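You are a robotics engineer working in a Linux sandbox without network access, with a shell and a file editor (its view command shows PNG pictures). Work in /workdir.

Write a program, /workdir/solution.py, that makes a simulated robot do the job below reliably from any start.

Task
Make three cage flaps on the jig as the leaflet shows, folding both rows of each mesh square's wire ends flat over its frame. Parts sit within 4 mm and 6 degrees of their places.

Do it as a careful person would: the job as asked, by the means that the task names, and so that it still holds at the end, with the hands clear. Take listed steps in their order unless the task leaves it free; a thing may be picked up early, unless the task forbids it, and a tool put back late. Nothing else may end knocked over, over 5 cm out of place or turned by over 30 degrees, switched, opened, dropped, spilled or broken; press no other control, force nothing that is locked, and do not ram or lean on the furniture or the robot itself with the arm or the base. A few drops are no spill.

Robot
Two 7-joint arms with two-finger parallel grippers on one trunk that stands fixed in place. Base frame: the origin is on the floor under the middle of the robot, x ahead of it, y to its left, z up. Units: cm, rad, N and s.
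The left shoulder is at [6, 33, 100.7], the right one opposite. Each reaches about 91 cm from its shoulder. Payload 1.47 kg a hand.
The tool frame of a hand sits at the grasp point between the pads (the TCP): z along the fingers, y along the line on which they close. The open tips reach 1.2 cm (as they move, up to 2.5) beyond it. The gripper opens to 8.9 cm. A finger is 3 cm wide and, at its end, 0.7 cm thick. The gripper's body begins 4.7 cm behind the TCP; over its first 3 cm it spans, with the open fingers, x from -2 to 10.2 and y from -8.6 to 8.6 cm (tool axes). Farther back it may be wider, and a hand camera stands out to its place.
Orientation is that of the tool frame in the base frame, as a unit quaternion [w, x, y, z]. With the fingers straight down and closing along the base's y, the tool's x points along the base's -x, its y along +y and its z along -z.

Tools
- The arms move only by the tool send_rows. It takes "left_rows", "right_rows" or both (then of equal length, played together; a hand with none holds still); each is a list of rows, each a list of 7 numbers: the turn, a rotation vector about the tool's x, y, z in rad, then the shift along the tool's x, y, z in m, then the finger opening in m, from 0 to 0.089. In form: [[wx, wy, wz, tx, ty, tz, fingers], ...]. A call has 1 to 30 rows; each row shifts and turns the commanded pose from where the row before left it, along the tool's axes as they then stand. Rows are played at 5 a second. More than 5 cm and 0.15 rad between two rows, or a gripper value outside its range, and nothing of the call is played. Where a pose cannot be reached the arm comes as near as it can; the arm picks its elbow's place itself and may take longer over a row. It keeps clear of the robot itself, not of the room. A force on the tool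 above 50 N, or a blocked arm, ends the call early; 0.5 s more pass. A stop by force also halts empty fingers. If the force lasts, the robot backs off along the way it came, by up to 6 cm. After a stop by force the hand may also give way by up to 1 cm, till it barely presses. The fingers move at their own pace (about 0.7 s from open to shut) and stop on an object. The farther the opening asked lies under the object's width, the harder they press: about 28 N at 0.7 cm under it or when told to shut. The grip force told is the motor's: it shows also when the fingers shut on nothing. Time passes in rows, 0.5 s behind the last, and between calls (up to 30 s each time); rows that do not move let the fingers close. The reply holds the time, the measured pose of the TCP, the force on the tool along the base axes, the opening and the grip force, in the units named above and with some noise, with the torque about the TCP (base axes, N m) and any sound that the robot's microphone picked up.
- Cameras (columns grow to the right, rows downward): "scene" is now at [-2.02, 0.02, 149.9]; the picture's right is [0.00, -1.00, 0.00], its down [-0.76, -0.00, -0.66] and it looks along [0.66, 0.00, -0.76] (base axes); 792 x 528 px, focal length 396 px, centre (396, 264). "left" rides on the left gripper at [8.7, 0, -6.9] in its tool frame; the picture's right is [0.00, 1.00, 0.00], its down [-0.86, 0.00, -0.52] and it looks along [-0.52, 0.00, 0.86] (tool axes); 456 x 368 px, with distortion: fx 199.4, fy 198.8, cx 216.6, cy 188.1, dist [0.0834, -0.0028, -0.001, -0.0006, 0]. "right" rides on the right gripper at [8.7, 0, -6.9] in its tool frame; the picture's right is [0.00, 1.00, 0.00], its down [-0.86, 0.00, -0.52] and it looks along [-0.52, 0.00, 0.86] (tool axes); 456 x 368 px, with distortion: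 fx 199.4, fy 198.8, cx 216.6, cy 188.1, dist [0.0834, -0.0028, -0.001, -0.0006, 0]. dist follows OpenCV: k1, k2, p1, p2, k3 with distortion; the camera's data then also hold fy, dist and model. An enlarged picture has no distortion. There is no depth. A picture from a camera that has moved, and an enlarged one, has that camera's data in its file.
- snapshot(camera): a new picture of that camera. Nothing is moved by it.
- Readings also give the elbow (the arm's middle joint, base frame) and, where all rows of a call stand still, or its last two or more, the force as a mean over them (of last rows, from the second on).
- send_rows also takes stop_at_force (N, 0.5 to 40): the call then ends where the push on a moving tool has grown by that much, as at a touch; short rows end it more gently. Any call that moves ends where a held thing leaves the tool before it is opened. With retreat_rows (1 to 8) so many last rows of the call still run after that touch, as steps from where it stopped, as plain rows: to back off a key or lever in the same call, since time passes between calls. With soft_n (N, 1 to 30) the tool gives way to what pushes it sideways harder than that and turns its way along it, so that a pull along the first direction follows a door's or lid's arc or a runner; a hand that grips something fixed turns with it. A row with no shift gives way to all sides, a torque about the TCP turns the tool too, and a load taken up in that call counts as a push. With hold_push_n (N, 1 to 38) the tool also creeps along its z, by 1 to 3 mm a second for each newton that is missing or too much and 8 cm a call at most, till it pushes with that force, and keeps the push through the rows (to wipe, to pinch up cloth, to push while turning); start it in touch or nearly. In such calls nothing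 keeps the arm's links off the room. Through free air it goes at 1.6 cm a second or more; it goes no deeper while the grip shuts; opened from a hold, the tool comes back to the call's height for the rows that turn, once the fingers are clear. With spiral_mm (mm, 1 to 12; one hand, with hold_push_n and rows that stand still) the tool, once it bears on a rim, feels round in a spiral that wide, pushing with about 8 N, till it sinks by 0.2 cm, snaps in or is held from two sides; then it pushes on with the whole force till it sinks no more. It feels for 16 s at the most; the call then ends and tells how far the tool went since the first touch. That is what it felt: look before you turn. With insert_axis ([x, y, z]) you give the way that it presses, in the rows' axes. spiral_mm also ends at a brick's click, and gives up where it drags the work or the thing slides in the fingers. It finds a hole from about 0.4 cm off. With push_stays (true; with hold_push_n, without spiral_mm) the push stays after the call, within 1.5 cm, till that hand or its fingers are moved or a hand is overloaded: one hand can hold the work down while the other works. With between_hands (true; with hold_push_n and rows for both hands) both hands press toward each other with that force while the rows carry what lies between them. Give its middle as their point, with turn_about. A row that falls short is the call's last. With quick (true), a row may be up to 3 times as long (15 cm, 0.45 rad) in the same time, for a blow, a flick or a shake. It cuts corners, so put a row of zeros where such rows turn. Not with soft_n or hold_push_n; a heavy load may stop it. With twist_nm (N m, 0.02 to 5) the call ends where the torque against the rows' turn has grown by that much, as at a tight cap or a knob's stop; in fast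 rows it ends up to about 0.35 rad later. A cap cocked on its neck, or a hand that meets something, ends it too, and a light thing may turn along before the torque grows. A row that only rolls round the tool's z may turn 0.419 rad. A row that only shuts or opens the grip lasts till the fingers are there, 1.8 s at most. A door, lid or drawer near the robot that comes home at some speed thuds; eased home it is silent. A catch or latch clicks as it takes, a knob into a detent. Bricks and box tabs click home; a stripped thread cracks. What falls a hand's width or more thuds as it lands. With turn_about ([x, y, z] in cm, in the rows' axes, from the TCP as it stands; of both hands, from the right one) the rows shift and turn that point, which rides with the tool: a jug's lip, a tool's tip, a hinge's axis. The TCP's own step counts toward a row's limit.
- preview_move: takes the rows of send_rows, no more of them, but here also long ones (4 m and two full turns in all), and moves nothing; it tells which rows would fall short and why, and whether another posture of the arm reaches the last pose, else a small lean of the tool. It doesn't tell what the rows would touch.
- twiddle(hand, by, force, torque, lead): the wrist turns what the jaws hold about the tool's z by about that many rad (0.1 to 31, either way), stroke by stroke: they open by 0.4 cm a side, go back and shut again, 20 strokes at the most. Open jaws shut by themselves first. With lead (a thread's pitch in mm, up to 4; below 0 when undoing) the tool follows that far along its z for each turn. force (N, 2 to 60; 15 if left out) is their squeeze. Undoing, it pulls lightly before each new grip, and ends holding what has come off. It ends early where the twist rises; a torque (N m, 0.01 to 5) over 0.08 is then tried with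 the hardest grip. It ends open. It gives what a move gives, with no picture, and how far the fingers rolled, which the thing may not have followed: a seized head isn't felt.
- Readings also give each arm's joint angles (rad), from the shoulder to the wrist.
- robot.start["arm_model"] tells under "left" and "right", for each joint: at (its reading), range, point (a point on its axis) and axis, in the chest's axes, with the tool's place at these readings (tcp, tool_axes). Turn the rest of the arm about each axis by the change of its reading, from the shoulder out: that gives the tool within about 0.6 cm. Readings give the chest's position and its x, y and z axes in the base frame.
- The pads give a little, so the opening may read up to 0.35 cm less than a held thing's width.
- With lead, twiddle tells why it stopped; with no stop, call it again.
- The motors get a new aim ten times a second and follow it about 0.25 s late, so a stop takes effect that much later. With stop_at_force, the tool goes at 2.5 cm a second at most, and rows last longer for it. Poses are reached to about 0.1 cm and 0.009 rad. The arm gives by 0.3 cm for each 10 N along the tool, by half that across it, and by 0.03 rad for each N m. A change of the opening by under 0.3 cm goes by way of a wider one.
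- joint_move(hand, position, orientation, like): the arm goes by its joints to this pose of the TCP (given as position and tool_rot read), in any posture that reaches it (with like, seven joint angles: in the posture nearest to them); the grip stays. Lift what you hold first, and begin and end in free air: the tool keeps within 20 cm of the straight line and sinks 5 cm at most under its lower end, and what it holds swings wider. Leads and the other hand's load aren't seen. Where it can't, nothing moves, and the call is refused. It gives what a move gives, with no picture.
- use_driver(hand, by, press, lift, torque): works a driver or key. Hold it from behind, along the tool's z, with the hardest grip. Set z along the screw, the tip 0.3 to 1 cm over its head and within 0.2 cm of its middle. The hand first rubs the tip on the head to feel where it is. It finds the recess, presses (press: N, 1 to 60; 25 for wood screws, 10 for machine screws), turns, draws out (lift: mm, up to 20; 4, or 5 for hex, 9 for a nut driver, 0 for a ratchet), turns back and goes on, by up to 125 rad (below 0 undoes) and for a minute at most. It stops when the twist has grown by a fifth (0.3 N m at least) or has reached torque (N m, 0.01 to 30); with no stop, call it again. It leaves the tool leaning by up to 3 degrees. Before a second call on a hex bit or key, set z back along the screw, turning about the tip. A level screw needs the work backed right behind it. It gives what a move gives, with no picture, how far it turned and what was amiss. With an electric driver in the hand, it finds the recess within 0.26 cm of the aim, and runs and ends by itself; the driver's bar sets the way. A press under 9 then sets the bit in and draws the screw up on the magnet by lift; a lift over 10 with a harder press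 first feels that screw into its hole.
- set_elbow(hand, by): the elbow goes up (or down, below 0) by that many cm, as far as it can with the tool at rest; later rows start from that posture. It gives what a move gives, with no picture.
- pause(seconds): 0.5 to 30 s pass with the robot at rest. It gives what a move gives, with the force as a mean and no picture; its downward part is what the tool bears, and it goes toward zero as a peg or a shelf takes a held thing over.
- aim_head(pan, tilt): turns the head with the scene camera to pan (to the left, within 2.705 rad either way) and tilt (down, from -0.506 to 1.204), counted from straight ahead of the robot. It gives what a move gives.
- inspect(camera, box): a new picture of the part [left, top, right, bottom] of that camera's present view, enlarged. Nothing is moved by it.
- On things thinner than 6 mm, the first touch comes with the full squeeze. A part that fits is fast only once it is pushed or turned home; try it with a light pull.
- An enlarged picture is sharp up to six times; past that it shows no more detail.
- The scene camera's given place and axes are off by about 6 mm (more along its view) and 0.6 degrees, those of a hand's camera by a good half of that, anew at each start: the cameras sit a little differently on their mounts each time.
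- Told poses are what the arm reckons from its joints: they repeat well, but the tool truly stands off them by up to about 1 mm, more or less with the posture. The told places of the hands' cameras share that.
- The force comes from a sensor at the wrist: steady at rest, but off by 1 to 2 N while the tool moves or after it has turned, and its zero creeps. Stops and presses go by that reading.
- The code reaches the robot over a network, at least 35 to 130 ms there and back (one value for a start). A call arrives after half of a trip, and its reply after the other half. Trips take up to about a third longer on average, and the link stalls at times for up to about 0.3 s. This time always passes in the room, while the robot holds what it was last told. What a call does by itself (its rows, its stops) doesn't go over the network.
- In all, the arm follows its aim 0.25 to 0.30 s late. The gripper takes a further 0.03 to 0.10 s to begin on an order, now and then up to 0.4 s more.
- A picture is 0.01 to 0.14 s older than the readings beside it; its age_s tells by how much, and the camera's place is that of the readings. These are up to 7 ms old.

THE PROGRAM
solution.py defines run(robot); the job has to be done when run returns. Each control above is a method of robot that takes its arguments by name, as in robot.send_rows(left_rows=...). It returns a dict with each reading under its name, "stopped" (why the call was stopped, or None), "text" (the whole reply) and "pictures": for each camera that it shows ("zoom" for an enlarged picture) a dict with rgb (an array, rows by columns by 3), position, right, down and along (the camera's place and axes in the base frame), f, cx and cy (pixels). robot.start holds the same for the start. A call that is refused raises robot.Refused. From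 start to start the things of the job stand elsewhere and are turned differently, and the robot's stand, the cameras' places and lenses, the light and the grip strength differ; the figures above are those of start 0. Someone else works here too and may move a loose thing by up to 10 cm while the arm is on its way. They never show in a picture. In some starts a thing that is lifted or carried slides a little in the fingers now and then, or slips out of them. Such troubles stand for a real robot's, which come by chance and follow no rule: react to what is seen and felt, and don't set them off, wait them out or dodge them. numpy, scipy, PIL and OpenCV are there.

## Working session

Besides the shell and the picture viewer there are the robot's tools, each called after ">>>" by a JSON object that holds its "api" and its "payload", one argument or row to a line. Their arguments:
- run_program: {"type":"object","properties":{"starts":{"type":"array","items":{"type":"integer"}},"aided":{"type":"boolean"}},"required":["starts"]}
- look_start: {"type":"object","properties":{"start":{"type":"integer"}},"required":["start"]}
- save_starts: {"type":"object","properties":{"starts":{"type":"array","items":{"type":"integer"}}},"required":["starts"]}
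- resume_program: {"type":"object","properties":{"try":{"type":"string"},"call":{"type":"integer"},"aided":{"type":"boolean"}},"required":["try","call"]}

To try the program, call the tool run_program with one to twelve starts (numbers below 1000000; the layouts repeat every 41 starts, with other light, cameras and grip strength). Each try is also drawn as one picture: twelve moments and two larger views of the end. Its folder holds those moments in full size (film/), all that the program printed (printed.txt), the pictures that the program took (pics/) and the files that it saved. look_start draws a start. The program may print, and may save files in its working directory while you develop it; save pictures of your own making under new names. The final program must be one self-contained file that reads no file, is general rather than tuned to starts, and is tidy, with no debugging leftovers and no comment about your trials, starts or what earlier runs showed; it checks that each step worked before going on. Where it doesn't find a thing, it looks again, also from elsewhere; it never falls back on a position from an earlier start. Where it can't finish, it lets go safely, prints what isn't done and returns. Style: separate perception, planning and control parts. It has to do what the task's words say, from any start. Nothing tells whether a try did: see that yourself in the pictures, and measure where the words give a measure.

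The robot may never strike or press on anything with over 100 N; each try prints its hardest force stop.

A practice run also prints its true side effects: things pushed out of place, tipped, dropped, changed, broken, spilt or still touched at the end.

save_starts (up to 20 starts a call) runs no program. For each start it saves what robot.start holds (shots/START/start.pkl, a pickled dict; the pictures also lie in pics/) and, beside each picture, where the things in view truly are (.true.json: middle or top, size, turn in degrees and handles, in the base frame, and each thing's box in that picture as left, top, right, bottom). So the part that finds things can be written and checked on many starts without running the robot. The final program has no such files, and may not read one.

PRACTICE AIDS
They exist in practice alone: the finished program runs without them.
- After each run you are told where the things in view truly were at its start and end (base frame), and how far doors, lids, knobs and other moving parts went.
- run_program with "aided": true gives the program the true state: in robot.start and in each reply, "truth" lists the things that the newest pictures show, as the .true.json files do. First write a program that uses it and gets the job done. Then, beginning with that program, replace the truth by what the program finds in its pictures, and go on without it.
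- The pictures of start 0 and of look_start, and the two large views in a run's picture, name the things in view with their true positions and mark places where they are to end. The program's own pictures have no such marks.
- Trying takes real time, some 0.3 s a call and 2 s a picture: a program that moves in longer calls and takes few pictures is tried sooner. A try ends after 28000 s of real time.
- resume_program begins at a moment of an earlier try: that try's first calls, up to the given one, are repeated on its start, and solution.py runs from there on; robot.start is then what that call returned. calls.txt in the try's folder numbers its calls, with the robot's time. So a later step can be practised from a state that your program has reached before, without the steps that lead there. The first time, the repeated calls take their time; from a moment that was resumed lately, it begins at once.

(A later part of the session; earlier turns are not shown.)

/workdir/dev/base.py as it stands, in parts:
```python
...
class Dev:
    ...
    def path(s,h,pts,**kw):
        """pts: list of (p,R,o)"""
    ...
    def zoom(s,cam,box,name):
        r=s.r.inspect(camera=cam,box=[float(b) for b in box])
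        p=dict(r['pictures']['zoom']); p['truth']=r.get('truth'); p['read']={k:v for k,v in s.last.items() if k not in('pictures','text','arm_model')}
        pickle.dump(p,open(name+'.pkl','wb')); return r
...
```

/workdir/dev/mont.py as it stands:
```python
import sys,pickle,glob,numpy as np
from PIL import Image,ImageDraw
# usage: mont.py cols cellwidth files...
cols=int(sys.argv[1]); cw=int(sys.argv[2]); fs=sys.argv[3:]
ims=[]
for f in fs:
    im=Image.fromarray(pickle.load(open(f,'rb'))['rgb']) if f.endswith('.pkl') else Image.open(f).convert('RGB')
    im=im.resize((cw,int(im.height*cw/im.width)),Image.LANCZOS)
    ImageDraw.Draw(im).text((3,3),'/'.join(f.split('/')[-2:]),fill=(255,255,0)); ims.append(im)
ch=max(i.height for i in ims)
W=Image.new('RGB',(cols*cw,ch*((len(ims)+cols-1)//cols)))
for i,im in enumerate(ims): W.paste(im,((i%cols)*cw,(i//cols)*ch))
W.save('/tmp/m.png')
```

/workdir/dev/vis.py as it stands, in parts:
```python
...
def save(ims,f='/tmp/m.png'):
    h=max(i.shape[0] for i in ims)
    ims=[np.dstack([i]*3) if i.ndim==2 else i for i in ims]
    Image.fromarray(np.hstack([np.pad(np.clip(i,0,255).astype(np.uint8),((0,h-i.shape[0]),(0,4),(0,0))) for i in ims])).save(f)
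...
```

View /tmp/m.png

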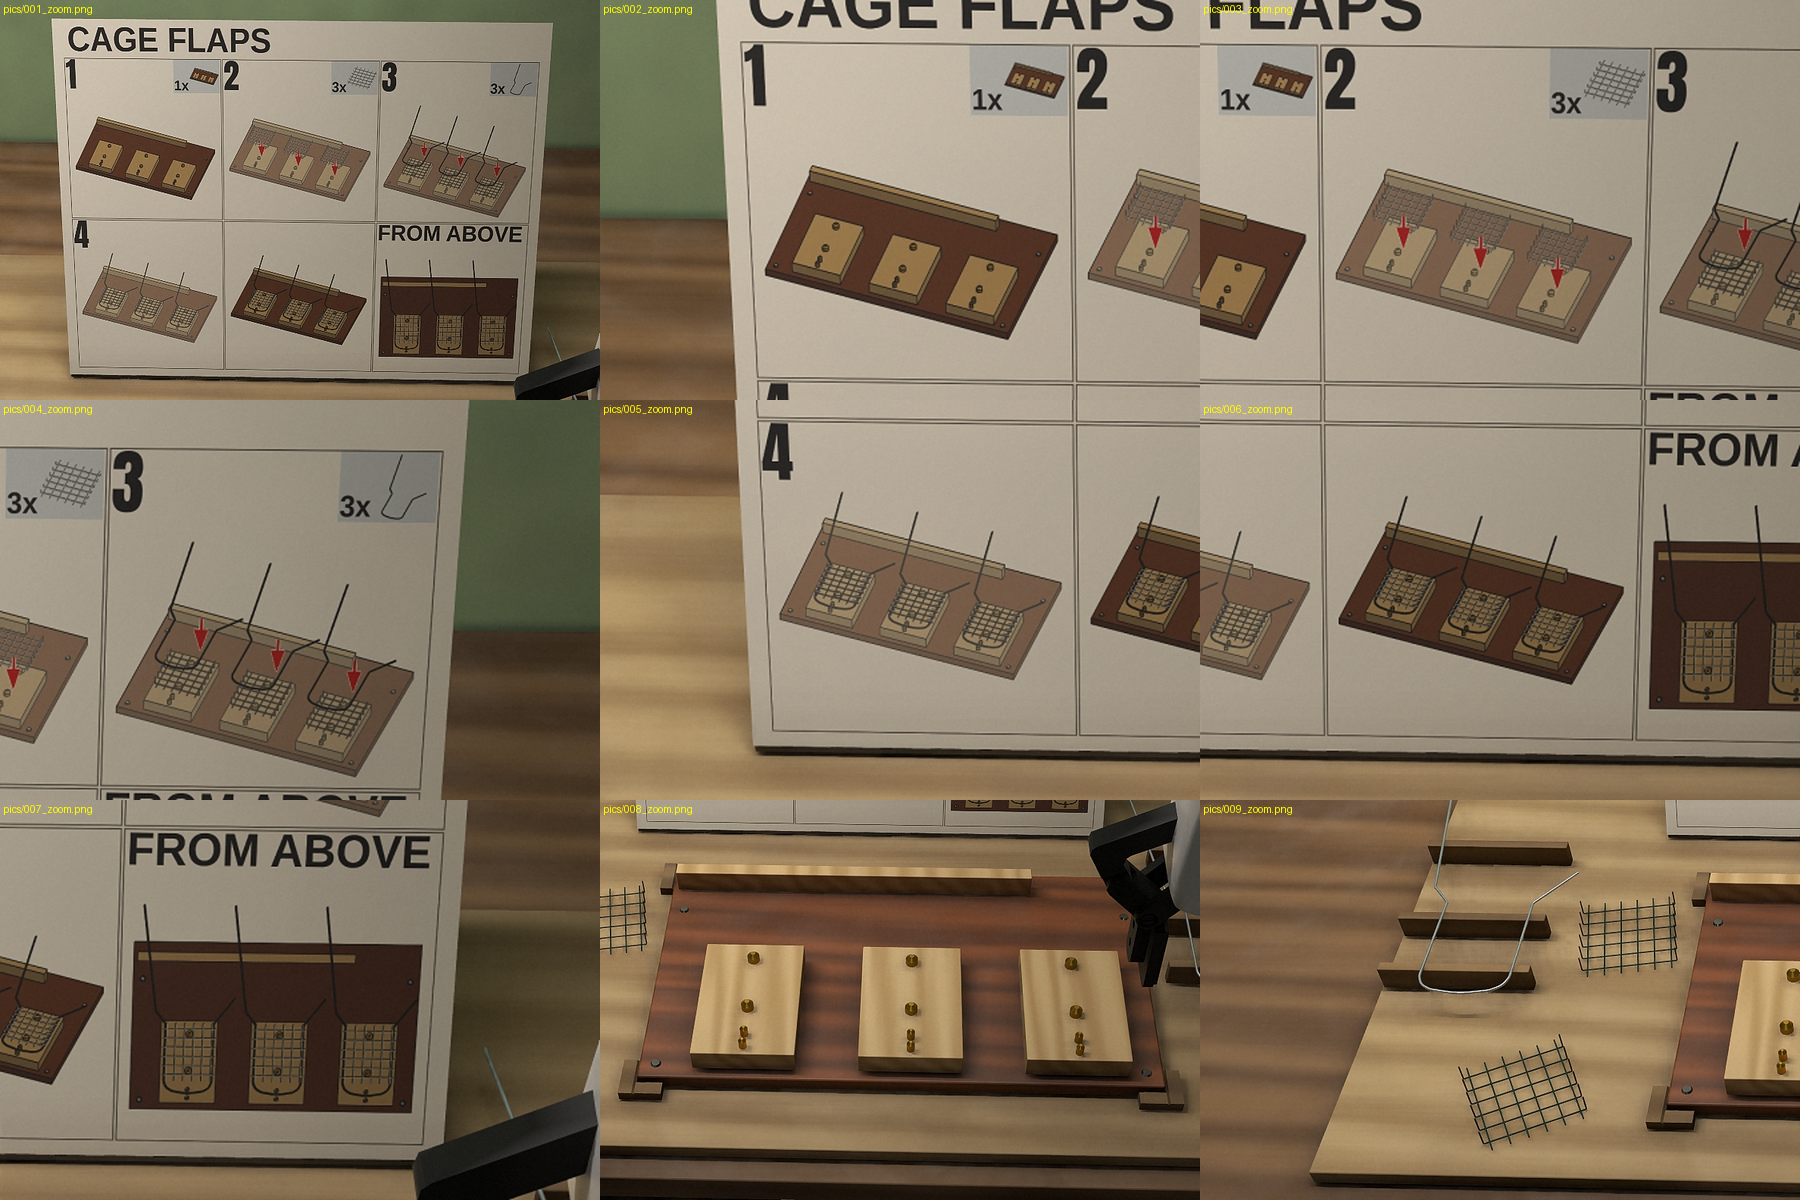

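View /tmp/m2.png

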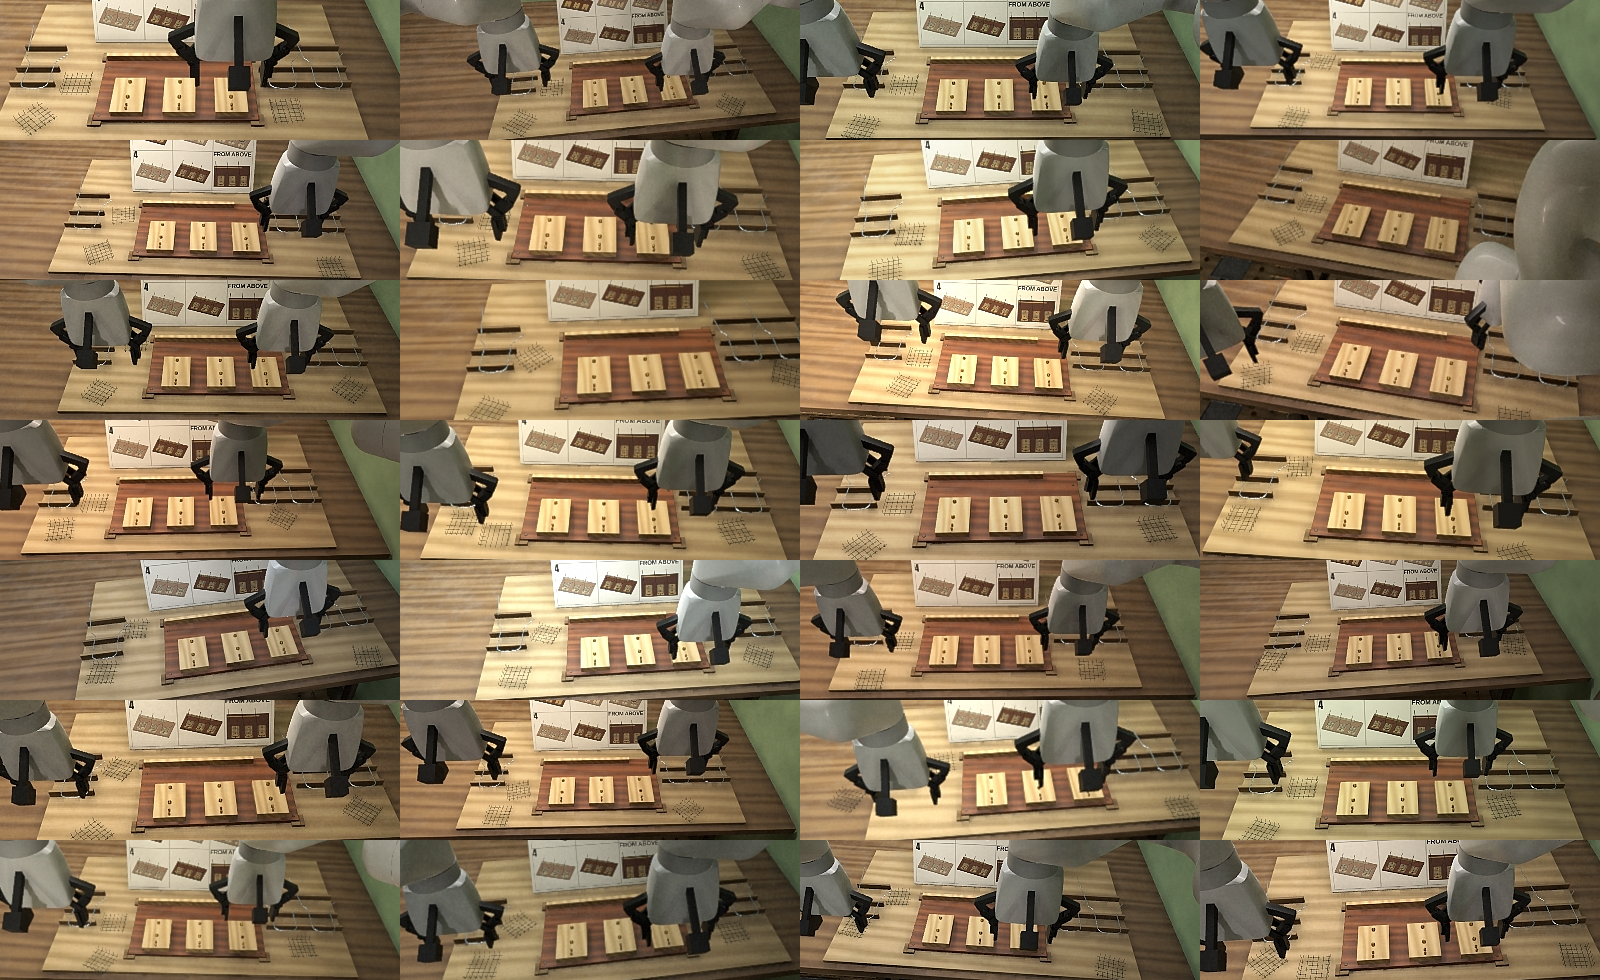

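```bash
cd /workdir; python3 - <<'E'
import pickle,numpy as np,sys,json,glob
np.set_printoptions(precision=3,suppress=True,linewidth=160)
st=pickle.load(open('shots/0/start.pkl','rb'))
am=st['arm_model']
for h in('left','right'):
    print(h,{k:v for k,v in am[h].items() if k!='joints'})
    for j in am[h]['joints']: print('  ',j)
print([k for k in st])
from scipy.spatial.transform import Rotation as Rot
for s in range(0,28,2):
    st=pickle.load(open(f'shots/{s}/start.pkl','rb'))
    o=[]
    for c,p in st['pictures'].items():
        if c=='scene': o.append((p['rgb'].shape[:2],round(p['f']),p.get('dist'),p.get('model'),np.round(p['position'],1).tolist()))
        else:
            q=st[c+'_tool_rot'];R=Rot.from_quat(q[1:]+q[:1]).as_matrix()
            o.append((round(p['f'],1),(R.T@(np.array(p['position'])-st[c+'_position'])).round(2).tolist(),(R.T@p['along']).round(3).tolist()))
    print(s,o)
for f in ['runs/002_start4/pics/008_zoom.json']+sorted(glob.glob('runs/013_start4/pics/*zoom.json'))[:1]: print(open(f).read())
for f in sorted(glob.glob('runs/0*/*.pkl')):
    p=pickle.load(open(f,'rb')); print(f[5:8],f.split('/')[-1][:-4],round(p['f']),'D' if 'dist' in p else '',end=' | ')
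print()
p=pickle.load(open('runs/009_start4/end.pkl','rb'))
for t in p['truth']: print(t)
E
```

```text
left {'at': [-0.57893, -0.28187, -0.33091, 1.9977, -0.09111, 1.41197, 2.25846], 'range': [[-3.05433, 3.05433], [-2.02458, 2.05949], [-3.05433, 3.05433], [-0.05236, 3.15905], [-3.05433, 3.05433], [-1.65806, 3.10669], [-3.05433, 3.05433]], 'point': [[6.0, 33.0, 0.0], [6.0, 33.0, 0.0], [-0.82, 28.54, 28.14], [2.24, 32.58, 29.53], [23.93, 60.11, 31.72], [23.93, 60.11, 31.72], [28.76, 65.98, 22.02]], 'axis': [[0.0, 0.0, -1.0], [-0.5471, 0.837, 0.0], [0.2328, 0.1521, -0.9606], [-0.7787, 0.6208, -0.0904], [-0.6267, -0.763, 0.1583], [-0.7728, 0.6346, -0.0006], [-0.0004, 0.0005, 1.0]], 'slides': [False, False, False, False, False, False, False], 'tcp': [28.76, 65.97, 7.04], 'tool_axes': [[-1.0, -0.0002, -0.0004], [-0.0002, 1.0, -0.0005], [0.0004, -0.0005, -1.0]]}Traceback (most recent call last):
  File "<stdin>", line 7, in <module>
KeyError: 'joints'
```

```bash
cd /workdir; python3 - <<'E'
import pickle,numpy as np,sys,json,glob
np.set_printoptions(precision=3,suppress=True,linewidth=160)
st=pickle.load(open('shots/0/start.pkl','rb'))
am=st['arm_model']
print(am['right'])
from scipy.spatial.transform import Rotation as Rot
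for s in range(1,28,3):
    st=pickle.load(open(f'shots/{s}/start.pkl','rb'))
    o=[]
    for c,p in st['pictures'].items():
        if c=='scene': o.append((p['rgb'].shape[:2],round(p['f']),p.get('dist'),p.get('model'),np.round(p['position'],1).tolist()))
        else:
            q=st[c+'_tool_rot'];R=Rot.from_quat(q[1:]+q[:1]).as_matrix()
            o.append((round(p['f'],1),(R.T@(np.array(p['position'])-st[c+'_position'])).round(2).tolist(),(R.T@p['along']).round(3).tolist()))
    print(s,o)
for f in ['runs/002_start4/pics/008_zoom.json']+sorted(glob.glob('runs/013_start4/pics/*zoom.json'))[:1]: print(json.load(open(f)))
for f in sorted(glob.glob('runs/0*/*.pkl')):
    p=pickle.load(open(f,'rb')); print(f[5:8],f.split('/')[-1][:-4],round(p['f']),'D' if 'dist' in p else '',end=' | ')
print()
p=pickle.load(open('runs/009_start4/end.pkl','rb'))
for t in p['truth']: print(t)
for s in range(28):
    st=pickle.load(open(f'shots/{s}/start.pkl','rb'))
    print(s,np.round(st['left_position']),np.round(st['right_position']),st['left_tool_rot']==st['right_tool_rot'],end=' ; ')
E
```

```text
{'at': [0.65851, -0.14294, 0.05219, 1.84254, 0.00785, 1.44182, -2.43316], 'range': [[-3.05433, 3.05433], [-2.02458, 2.05949], [-3.05433, 3.05433], [-0.05236, 3.15905], [-3.05433, 3.05433], [-1.65806, 3.10669], [-3.05433, 3.05433]], 'point': [[6.0, -33.0, 0.0], [6.0, -33.0, 0.0], [2.7, -35.55, 29.0], [6.63, -32.16, 29.75], [33.13, -9.35, 33.03], [33.13, -9.35, 33.03], [38.89, -4.4, 23.33]], 'axis': [[0.0, 0.0, 1.0], [-0.6119, 0.7909, 0.0], [-0.1127, -0.0872, 0.9898], [-0.652, 0.7582, -0.0074], [0.7525, 0.6459, -0.1286], [-0.6512, 0.7589, 0.0003], [-0.0002, 0.0003, -1.0]], 'slides': [False, False, False, False, False, False, False], 'tcp': [38.89, -4.39, 8.35], 'tool_axes': [[-1.0, -0.0008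, 0.0002], [-0.0008, 1.0, 0.0003], [-0.0002, 0.0003, -1.0]]}
1 [((528, 792), 299, None, None, [-1.1, -1.0, 151.7]), (199.4, [8.65, 0.0, -6.99], [-0.516, 0.0, 0.857]), (199.4, [8.64, -0.07, -6.89], [-0.516, 0.001, 0.856])]
4 [((528, 792), 322, None, None, [-2.1, 0.2, 149.8]), (199.4, [8.65, -0.05, -6.98], [-0.517, 0.0, 0.856]), (199.4, [8.68, 0.07, -6.9], [-0.518, -0.0, 0.856])]
7 [((528, 792), 356, None, None, [-3.2, -4.6, 150.2]), (199.4, [8.7, 0.05, -6.97], [-0.515, -0.001, 0.857]), (199.4, [8.68, -0.07, -6.86], [-0.517, -0.002, 0.856])]
10 [((528, 792), 330, None, None, [-2.1, 0.4, 149.8]), (199.4, [8.63, -0.02, -6.94], [-0.516, 0.001, 0.857]), (199.4, [8.71, 0.0, -6.89], [-0.516, 0.0, 0.857])]
13 [((528, 792), 385, None, None, [-1.9, 0.2, 150.0]), (199.4, [8.66, -0.03, -6.95], [-0.517, -0.0, 0.856]), (199.4, [8.71, 0.03, -6.93], [-0.515, -0.0, 0.857])]
16 [((528, 792), 347, None, None, [-2.1, -1.4, 150.0]), (199.4, [8.69, 0.02, -6.96], [-0.517, -0.001, 0.856]), (199.4, [8.57, -0.03, -6.79], [-0.517, -0.0, 0.856])]
19 [((528, 792), 298, None, None, [-1.3, -0.9, 151.3]), (199.4, [8.67, 0.03, -6.95], [-0.517, 0.001, 0.856]), (199.4, [8.68, -0.04, -6.91], [-0.518, 0.0, 0.856])]
22 [((528, 792), 363, None, None, [-2.0, -0.7, 150.0]), (199.4, [8.68, -0.04, -6.97], [-0.517, -0.002, 0.856]), (199.4, [8.65, 0.02, -6.89], [-0.517, -0.0, 0.856])]
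25 [((528, 792), 356, None, None, [-1.1, -1.4, 151.7]), (199.4, [8.73, 0.01, -6.96], [-0.519, -0.002, 0.855]), (199.4, [8.61, -0.03, -6.86], [-0.518, -0.002, 0.856])]
{'position': [-2.07, 0.21, 149.83], 'right': [0.0263, -0.9997, 0.0], 'down': [-0.7602, -0.02, -0.6493], 'along': [0.6491, 0.0171, -0.7605], 'f': 1644.9, 'cx': 362.8, 'cy': 297.2, 'age_s': 0.021}
{'position': [80.39, 37.02, 91.15], 'right': [0.0038, -1.0, -0.0009], 'down': [-0.8554, -0.0038, 0.5181], 'along': [-0.5181, -0.0012, -0.8554], 'f': 513.7, 'cx': 219.3, 'cy': 68.3, 'age_s': 0.022}
003 a0 199 D | 003 a1 620  | 003 a2 199 D | 003 a3 699  | 003 a4 1197  | 003 b0 199 D | 003 b1 513  | 003 c0 199 D | 003 c1 534  | 003 c2 199 D | 003 c3 631  | 004 g0 199 D | 004 g6.9 419  | 004 g7.25 419  | 004 g7.6 419  | 004 lift 419  | 004 s 2125  | 005 f0 199 D | 005 f1 345  | 005 f2 345  | 005 f3 345  | 005 m0 419  | 005 m1 419  | 005 m2 580  | 005 s 2428  | 006 f4 345  | 006 f5 580  | 006 k5.4 419  | 006 k5.8 419  | 006 k6.2 419  | 006 k6.6 419  | 006 k7.0 419  | 006 k7.4 419  | 006 p0 419  | 006 p1 581  | 006 s 2428  | 007 k15 419  | 007 k30 419  | 007 k45 419  | 007 k60 419  | 007 k75 419  | 007 k90 419  | 007 p0.5 419  | 007 p0.7 419  | 007 p0.9 419  | 007 p1.1 419  | 007 p1 509  | 007 s 2428  | 008 p-0.2_5.0 419  | 008 p-0.6_5.0 419  | 008 p-1.0_5.0 419  | 008 p-1.4_5.0 419  | 008 p0.2_5.0 419  | 008 p0.2_5.35 419  | 008 p0.5_5.35 419  | 008 p0.5_5.7 419  | 008 p0.8_5.7 419  | 008 p1 572  | 008 s 2428  | 009 end 579  | 009 k 419  | 009 p-1_-0.1 419  | 009 p-1_-0.4 419  | 009 p-1_-0.7 419  | 009 p-1_-1.0 419  | 009 p-1_0.2 419  | 009 p-1_0.5 419  | 009 p1_-0.1 419  | 009 p1_-0.4 419  | 009 p1_-0.7 419  | 009 p1_-1.0 419  | 009 p1_0.2 419  | 009 p1_0.5 419  | 011 f2 514  | 011 f3 345  | 011 f4 345  | 011 f5 345  |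 011 fb 361  | 011 fl 760  | 011 fr 760  | 011 g0 199 D | 011 g1 199 D | 011 g2 199 D | 011 g3 199 D | 011 g4 199 D | 011 g5 199 D | 011 s 4856  | 011 s0 322  | 012 g5 199 D | 013 f2 514  | 013 f3 345  | 013 f4 345  | 013 f5 199 D | 013 f6 199 D | 013 f7 199 D | 013 f8 199 D | 
{'name': 'pronged mesh square', 'centre': [65.0, 12.6, 78.4], 'size': [7.3, 8.0, 0.5], 'yaw': -90.0, 'tilt': 0, 'foot_top_z': [78.2, 78.7]}
{'name': 'bent flap frame', 'centre': [72.1, 13.0, 78.5], 'size': [13.2, 26.0, 0.3], 'yaw': -90.0, 'tilt': 0, 'foot_top_z': [78.4, 78.6]}
{'name': 'pronged mesh square', 'centre': [74.5, 26.2, 75.4], 'size': [7.3, 8.0, 0.5], 'yaw': 100.0, 'tilt': 0, 'foot_top_z': [75.2, 75.7]}
{'name': 'bent flap frame', 'centre': [79.1, -25.7, 77.3], 'size': [13.2, 26.0, 0.3], 'yaw': -90.0, 'tilt': 0, 'foot_top_z': [77.1, 77.5]}
{'name': 'pronged mesh square', 'centre': [54.3, -36.5, 75.4], 'size': [7.3, 8.0, 0.5], 'yaw': 5.0, 'tilt': 0, 'foot_top_z': [75.2, 75.7]}
{'name': 'bent flap frame', 'centre': [79.1, -37.4, 77.3], 'size': [13.2, 26.0, 0.3], 'yaw': -90.0, 'tilt': 0, 'foot_top_z': [77.2, 77.4]}
{'name': 'row of wire ends', 'centre': [65.0, 9.5, 78.7], 'moves': 'turns', 'axis': [-1.0, 0.0, 0.0], 'pivot': [65.0, 9.0, 78.7], 'now': 90.3, 'shut_open': [-30.0, 105.0]}
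{'name': 'row of wire ends', 'centre': [65.0, 15.8, 78.6], 'moves': 'turns', 'axis': [1.0, 0.0, 0.0], 'pivot': [65.0, 16.2, 78.7], 'now': 102.7, 'shut_open': [-30.0, 105.0]}
{'name': 'flap jig', 'centre': [68.5, 0.8, 77.1], 'size': [39.5, 23.0, 3.9], 'yaw': -90.0, 'tilt': 0, 'foot_top_z': [75.2, 79.1]}
{'name': 'row of wire ends', 'centre': [75.1, 22.7, 76.1], 'moves': 'turns', 'axis': [-0.98, -0.18, 0.0], 'pivot': [75.1, 22.7, 75.7], 'now': -0.0, 'shut_open': [-30.0, 105.0]}
{'name': 'cage flap job board', 'centre': [78.5, 0.0, 75.6], 'size': [88.0, 54.0, 3.2], 'yaw': -90.0, 'tilt': 0, 'foot_top_z': [74.0, 77.2]}
{'name': 'leaflet', 'centre': [95.8, 4.0, 88.5], 'size': [42.0, 19.3, 26.5], 'yaw': -90.0, 'tilt': 0, 'foot_top_z': [75.2, 101.7]}
0 [ 29.  66. 108.] [ 39.  -4. 109.] True ; 1 [ 43.  16. 107.] [ 43. -18. 103.] False ; 2 [ 39.  26. 108.] [ 45. -12. 100.] False ; 3 [ 39.  25. 109.] [ 37. -13. 109.] False ; 4 [ 33.  63. 101.] [ 43. -16. 105.] False ; 5 [ 35.  18. 110.] [ 38. -10. 106.] False ; 6 [35. 61. 99.] [ 38. -11. 108.] False ; 7 [ 45.  43. 106.] [ 19. -71. 110.] False ; 8 [ 43.  18. 105.] [ 44. -14. 103.] False ; 9 [ 45.  67. 101.] [ 27. -54. 105.] True ; 10 [ 42.  20. 110.] [ 44. -15. 106.] False ; 11 [ 46.  -2. 106.] [ 32. -48. 101.] False ; 12 [ 39.  25. 110.] [ 46.  -8. 104.] False ; 13 [ 39.  25. 105.] [ 44. -13. 104.] False ; 14 [ 40.  23. 109.] [ 43. -18. 106.] False ; 15 [ 48.  31. 104.] [ 38. -11. 110.] True ; 16 [ 45.  67. 104.] [ 43. -17. 105.] False ; 17 [ 45.  66. 106.] [ 42. -18. 101.] True ; 18 [ 45.  28. 100.] [ 44. -13. 101.] False ; 19 [ 32.  63. 102.] [ 37. -14. 109.] True ; 20 [ 47.  25. 100.] [ 42. -19. 104.] False ; 21 [ 39.  24. 110.] [ 44. -16. 107.] False ; 22 [ 43.  17. 100.] [ 38. -11. 109.] False ; 23 [ 40.  24. 110.] [ 50. -11.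 101.] True ; 24 [ 39.  25. 109.] [ 48. -10. 102.] True ; 25 [ 46.  24. 101.] [ 37. -13. 108.] False ; 26 [ 44.  33. 100.] [ 39.  -4. 106.] False ; 27 [ 40.  24. 104.] [ 44. -13. 101.] False ; 
```

```bash
cd /workdir; python3 - <<'E'
import pickle,numpy as np,sys,json,glob
np.set_printoptions(precision=3,suppress=True,linewidth=160)
from scipy.spatial.transform import Rotation as Rot
for f in sorted(glob.glob('runs/00[345]*/*.pkl')+glob.glob('runs/011*/*.pkl')+glob.glob('runs/009*/p1*.pkl')):
    p=pickle.load(open(f,'rb'))
    if p['position'][2]>140: continue
    st=p['read'];c='left'
    q=st[c+'_tool_rot'];R=Rot.from_quat(q[1:]+q[:1]).as_matrix()
    print(f[5:8],f.split('/')[-1][:-4],R.T@(np.array(p['position'])-st[c+'_position']),R.T@p['along'],st['left_opening'],end=' | ')
E
python3 dev/mont.py 3 600 runs/011_start4/{fl,fr,fb}.pkl runs/009_start4/{k,p1_0.5,end}.pkl
```

```text
003 a0 [ 8.633 -0.017 -6.894] [-0.518  0.002  0.856] 8.87 | 003 a1 [ 8.633 -0.017 -6.894] [-0.518  0.002  0.856] 8.87 | 003 a2 [ 8.676 -0.08  -6.911] [-0.517  0.001  0.856] 8.87 | 003 a3 [ 8.698 -0.103 -6.914] [-0.517  0.001  0.856] 8.87 | 003 a4 [ 8.695 -0.116 -6.904] [-0.517  0.001  0.856] 8.87 | 003 b0 [ 8.572 -0.059 -6.9  ] [-0.517 -0.     0.856] 8.87 | 003 b1 [ 8.584 -0.109 -6.917] [-0.516 -0.001  0.857] 8.87 | 003 c0 [ 8.615 -0.086 -6.903] [-0.516  0.     0.856] 8.87 | 003 c1 [ 8.609 -0.096 -6.894] [-0.516  0.     0.856] 8.87 | 003 c2 [ 8.601  0.004 -6.887] [-0.516 -0.001  0.856] 8.87 | 003 c3 [ 8.601  0.014 -6.877] [-0.517 -0.     0.856] 8.87 | 004 g0 [ 8.709 -0.037 -6.91 ] [-0.517 -0.     0.856] 8.49 | 004 g6.9 [ 8.639 -0.045 -6.942] [-0.516  0.001  0.857] 7.35 | 004 g7.25 [ 8.639 -0.045 -6.942] [-0.516  0.     0.857] 7.35 | 004 g7.6 [ 8.639 -0.045 -6.942] [-0.516  0.     0.857] 7.6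 | 004 lift [ 8.687 -0.03  -6.882] [-0.518  0.     0.855] 7.35 | 005 f0 [ 8.64 -0.04 -6.94] [-0.516  0.001  0.857] 3.97 | 005 f1 [ 8.67 -0.04 -6.9 ] [-0.517 -0.     0.856] 5.67 | 005 f2 [ 8.68 -0.04 -6.85] [-0.517 -0.     0.856] 5.67 | 005 f3 [ 8.63  -0.084 -6.9  ] [-0.517  0.002  0.856] 5.67 | 005 m0 [ 8.71  -0.029 -6.88 ] [-0.517  0.001  0.856] 7.35 | 005 m1 [ 8.664 -0.029 -6.883] [-0.517  0.001  0.856] 7.35 | 005 m2 [ 8.664 -0.005 -6.883] [-0.517 -0.001  0.856] 8.15 | 009 p1_-0.1 [ 8.652 -0.033 -6.888] [-0.516  0.001  0.856] 0.0 | 009 p1_-0.4 [ 8.652 -0.013 -6.888] [-0.516 -0.     0.857] 0.0 | 009 p1_-0.7 [ 8.652 -0.049 -6.888] [-0.515 -0.     0.857] 0.0 | 009 p1_-1.0 [ 8.665 -0.049 -6.871] [-0.517 -0.     0.856] 0.0 | 009 p1_0.2 [ 8.668 -0.059 -6.895] [-0.516  0.001  0.856] 0.0 | 009 p1_0.5 [ 8.668 -0.045 -6.885] [-0.517 -0.     0.856] 0.0 | 011 f2 [ 8.674 -0.043 -6.893] [-0.517 -0.     0.856] 5.36 | 011 f3 [ 8.67  -0.036 -6.87 ] [-0.516  0.001  0.857] 5.36 | 011 f4 [ 8.65  -0.026 -6.9  ] [-0.516  0.001  0.857] 5.36 | 011 f5 [ 8.674 -0.056 -6.883] [-0.517  0.     0.856] 4.56 | 011 fb [ 8.676 -0.03  -6.917] [-0.515 -0.     0.857] 8.87 | 011 fl [ 8.686 -0.04  -6.897] [-0.515  0.     0.857] 8.87 | 011 fr [ 8.676 -0.04  -6.907] [-0.515 -0.     0.857] 8.87 | 011 g0 [ 8.644 -0.101 -6.924] [-0.516  0.002  0.857] 1.27 | 011 g1 [ 8.664 -0.058 -6.901] [-0.518  0.     0.856] 0.09 | 011 g2 [ 8.668 -0.007 -6.895] [-0.516  0.     0.857] 0.09 | 011 g3 [ 8.671 -0.016 -6.868] [-0.518  0.     0.856] 0.09 | 011 g4 [ 8.628 -0.057 -6.905] [-0.517  0.001  0.856] 0.09 | 011 g5 [ 8.658 -0.047 -6.905] [-0.517  0.001  0.856] 0.81 | 
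```

View /tmp/m.png

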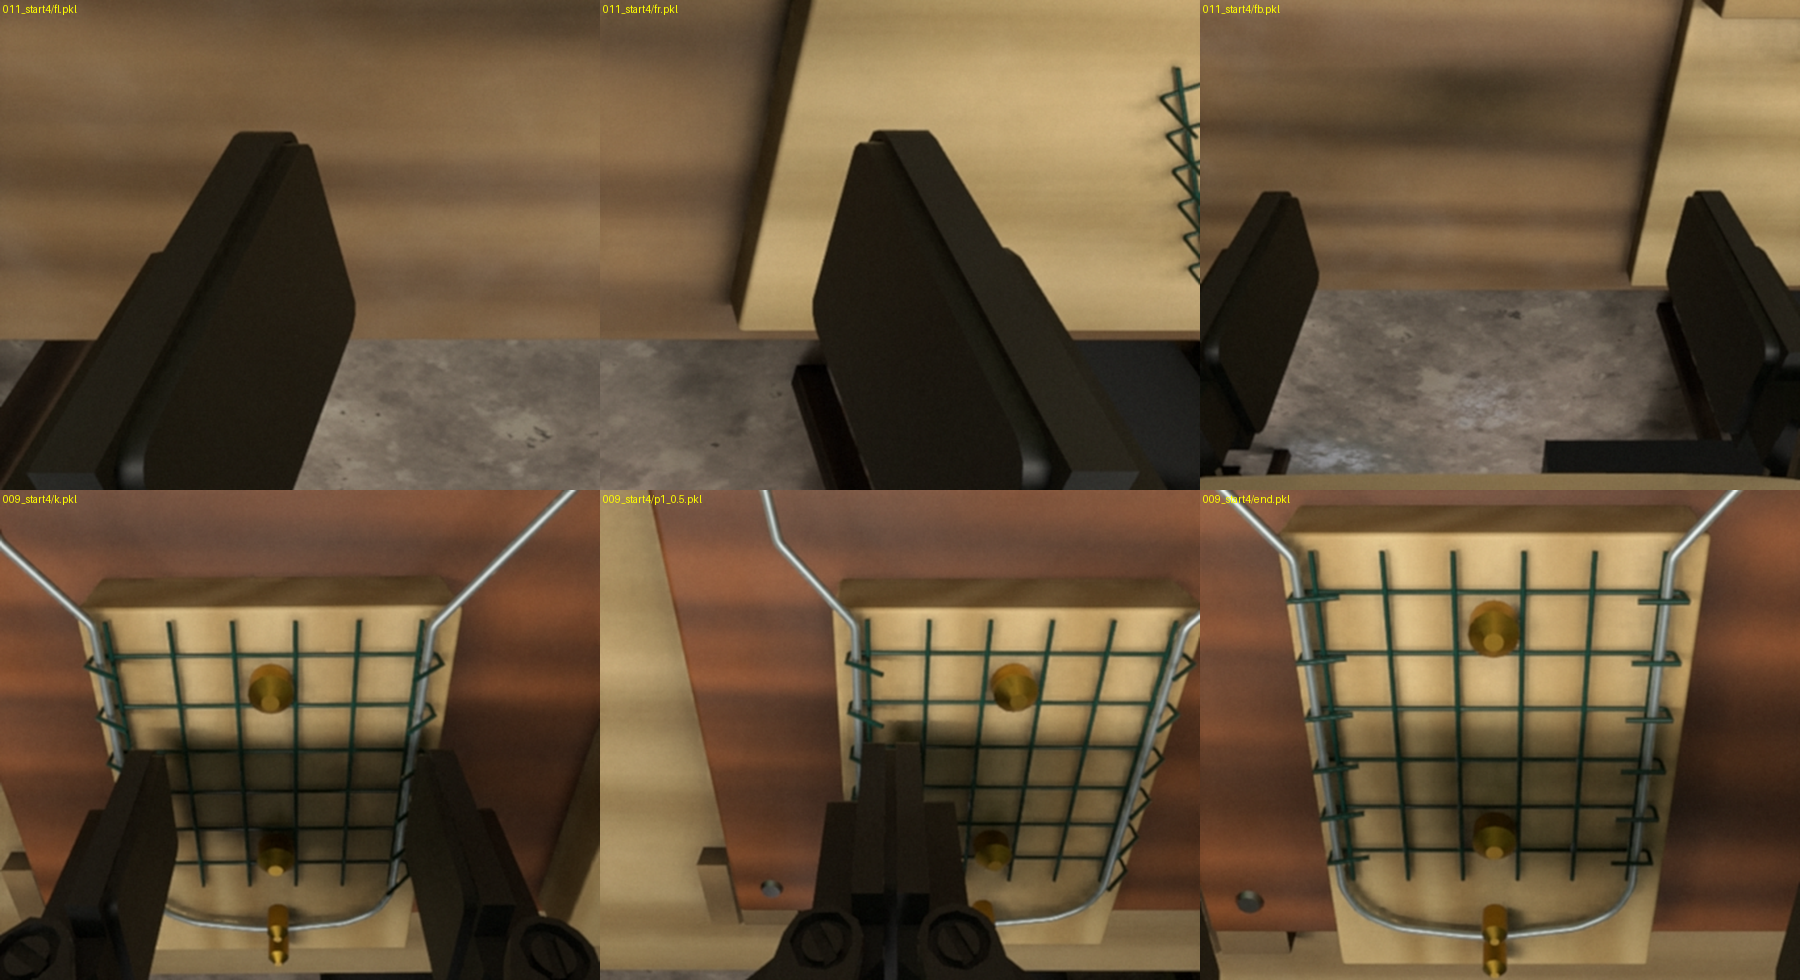

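```bash
cd /workdir; python3 - <<'E'
import pickle,numpy as np,sys,json,glob,os
np.set_printoptions(precision=3,suppress=True,linewidth=160)
from scipy.spatial.transform import Rotation as Rot
for f in sorted(glob.glob('runs/009*/p*.pkl')+glob.glob('runs/006*/k*.pkl')+glob.glob('runs/003*/a*.pkl')):
    p=pickle.load(open(f,'rb'))
    st=p['read'];c='left'
    A=np.array([p['right'],p['down'],p['along']])
    M=np.array([[0,1,0],[-0.8563,0,-0.5165],[-0.5165,0,0.8563]])
    R=A.T@M
    print(f[5:8],f.split('/')[-1][:-4],p['position'],st[c+'_position'],np.array(p['position'])-R@[8.66,-0.04,-6.9],st['left_tool_rot'])
E
sed -n 1,12p runs/009_start4/printed.txt | cut -c1-260
```

```text
003 a0 [58.5  30.96 95.3 ] [54.69, 30.93, 84.93] [54.657 30.885 84.916] [0.0, 0.963, 0.001, 0.269]
003 a1 [58.5  30.96 95.3 ] [54.69, 30.93, 84.93] [54.656 30.885 84.916] [0.0, 0.963, 0.001, 0.269]
003 a2 [68.67 35.71 88.07] [59.91, 31.43, 82.78] [59.91  31.463 82.793] [0.017, 0.971, 0.222, -0.086]
003 a3 [68.68 35.74 88.07] [59.91, 31.43, 82.78] [59.922 31.493 82.791] [0.017, 0.971, 0.222, -0.086]
003 a4 [68.67 35.75 88.06] [59.91, 31.43, 82.78] [59.912 31.503 82.78 ] [0.017, 0.971, 0.222, -0.086]
006 k5.4 [73.57 12.33 88.29] [64.95, 12.27, 81.36] [64.947 12.262 81.344] [0.003, 1.0, -0.001, 0.003]
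006 k5.8 [73.62 12.45 88.18] [65.0, 12.41, 81.25] [64.99  12.388 81.241] [0.001, 1.0, 0.001, 0.003]
006 k6.2 [73.56 12.41 87.93] [64.84, 12.36, 81.08] [64.872 12.368 81.066] [0.0, 1.0, 0.0, -0.003]
006 k6.6 [73.55 12.46 87.85] [64.88, 12.41, 80.94] [64.898 12.419 80.94 ] [-0.001, 1.0, 0.0, 0.001]
006 k7.0 [73.55 12.48 87.76] [64.9, 12.42, 80.85] [64.9   12.441 80.848] [-0.001, 1.0, 0.0, 0.001]
006 k7.4 [73.56 12.44 87.58] [64.91, 12.43, 80.66] [64.913 12.4   80.663] [-0.001, 1.0, 0.0, 0.001]
009 p-1_-0.1 [73.79  9.42 88.53] [65.24, 9.31, 81.54] [65.207  9.308 81.534] [0.004, 1.0, 0.001, 0.005]
009 p-1_-0.4 [73.84  9.58 88.12] [65.25, 9.47, 81.14] [65.243  9.472 81.142] [0.004, 1.0, 0.001, 0.004]
009 p-1_-0.7 [73.89  9.6  88.08] [65.29, 9.48, 81.09] [65.293  9.483 81.102] [0.004, 1.0, 0.001, 0.004]
009 p-1_-1.0 [73.92  9.61 88.06] [65.35, 9.48, 81.06] [65.337  9.486 81.065] [0.004, 1.0, 0.001, 0.005]
009 p-1_0.2 [73.79  9.46 88.56] [65.22, 9.35, 81.57] [65.189  9.363 81.587] [0.004, 1.0, 0.001, 0.004]
009 p-1_0.5 [73.78  9.49 88.58] [65.14, 9.4, 81.64] [65.163  9.398 81.626] [0.003, 1.0, 0.001, 0.003]
009 p1_-0.1 [73.81 15.14 88.13] [65.2, 15.09, 81.19] [65.193 15.076 81.178] [0.0, 1.0, 0.001, 0.003]
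009 p1_-0.4 [73.83 15.09 87.99] [65.22, 15.06, 81.05] [65.217 15.031 81.03 ] [0.0, 1.0, 0.001, 0.003]
009 p1_-0.7 [73.8  15.11 87.88] [65.19, 15.04, 80.94] [65.192 15.055 80.914] [-0.001, 1.0, 0.002, 0.003]
009 p1_-1.0 [73.81 15.1  87.87] [65.2, 15.03, 80.93] [65.205 15.044 80.902] [-0.001, 1.0, 0.002, 0.004]
009 p1_0.2 [73.83 15.3  88.45] [65.19, 15.22, 81.52] [65.2   15.232 81.513] [-0.001, 1.0, 0.002, 0.002]
009 p1_0.5 [73.78 15.28 88.45] [65.14, 15.2, 81.53] [65.147 15.21  81.516] [0.0, 1.0, 0.002, 0.002]
beside left t 72.1 p [64.98, 12.41, 80.97] err [-0.02   0.01  -0.025] [0.11 0.11 0.  ] F [0.1, 0.2, -0.1] T [-0.04, 0.02, 0.0] o 7.81 g 0.1 stop 
pinch left t 74.6 p [65.0, 12.13, 81.26] err [0. 0. 0.] [0. 0. 0.] F [-0.5, -1.3, 0.3] T [-0.02, -0.01, 0.01] o 5.39 g 0.0 stop stopped in row 5 (left hand): the held thing left the tool; 
stopped in row 5 (left hand): the held thing left the tool; the commanded pose is now the measured one
      square[65.1, 12.6, 78.4]-90.0,0 frame[72.2, 12.9, 78.5]-91.0,0 row47.6 row56.4 jig[68.5, 0.8, 77.1]-90.0,0
up left t 75.8 p [65.03, 12.43, 83.28] err [0.03 0.03 0.08] [-0.23  0.11  0.23] F [0.1, 0.1, 0.0] T [-0.02, 0.02, 0.0] o 5.39 g 0.1 stop 
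None
over left t 79.4 p [65.03, 15.22, 82.27] err [0.03  0.02  0.048] [ 0.    0.   -0.23] F [-0.1, -0.1, -0.2] T [0.01, -0.02, 0.0] o 0.0 g 20.8 stop 
touch left t 81.7 p [65.1, 15.23, 81.59] err [0.1  0.03 0.  ] [ 0.    0.   -0.23] F [0.0, 0.3, 0.5] T [0.0, 0.01, 0.0] o 0.0 g 20.2 stop stopped in row 9 (left hand): the force on the tool changed 
tip height 0.9681360134997874
press0.5 left t 82.9 p [65.14, 15.2, 81.53] err [0.14  0.05  0.408] [ 0.    0.23 -0.23] F [-0.8, 0.9, 5.6] T [0.03, 0.05, -0.02] o 0.0 g 20.2 stop 
tip height 0.9081360134997851      square[65.1, 12.5, 78.4]-90.0,0 frame[72.2, 12.8, 78.5]-90.0,0 row56.4 row47.6 jig[68.5, 0.8, 77.1]-90.0,0
press0.2 left t 84.1 p [65.19, 15.22, 81.52] err [0.19  0.1   0.698] [ 0.11  0.23 -0.23] F [-2.2, 2.1, 10.0] T [0.04, 0.15, -0.02] o 0.0 g 21.1 stop 
```

```bash
cd /workdir; cat > /tmp/ch.py <<'E'
import sys,pickle,json; sys.path.insert(0,'dev')
from vis import *
fs=['runs/013_start4/f4.pkl','runs/003_start4/b1.pkl','runs/009_start4/end.pkl']
ims=[pickle.load(open(f,'rb'))['rgb'] for f in fs]+[np.array(Image.open('runs/002_start4/pics/009_zoom.png').convert('RGB'))[60:428,200:656]]
rows=[]
for im in ims:
    R,G,B=[im[...,i].astype(np.float32)+8 for i in range(3)]
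    k=np.median(B/G)
    green=np.log(G)-2*np.log(R)
    grey=(B-k*G)/cv2.GaussianBlur(np.maximum(R,G),(0,0),6)
    grey2=np.log((B+30)/(R+30))
    red=np.log(R/G); brass=np.log(G/B)
    n=lambda a,s:np.clip((a-np.median(a))*s+80,0,255)
    rows.append(np.hstack([n(green,70),n(grey,400),n(red,250),n(brass,200)]))
Image.fromarray(np.vstack(rows).astype(np.uint8)).save('/tmp/m.png')
E
python3 /tmp/ch.py
```

```text
(no output)
```

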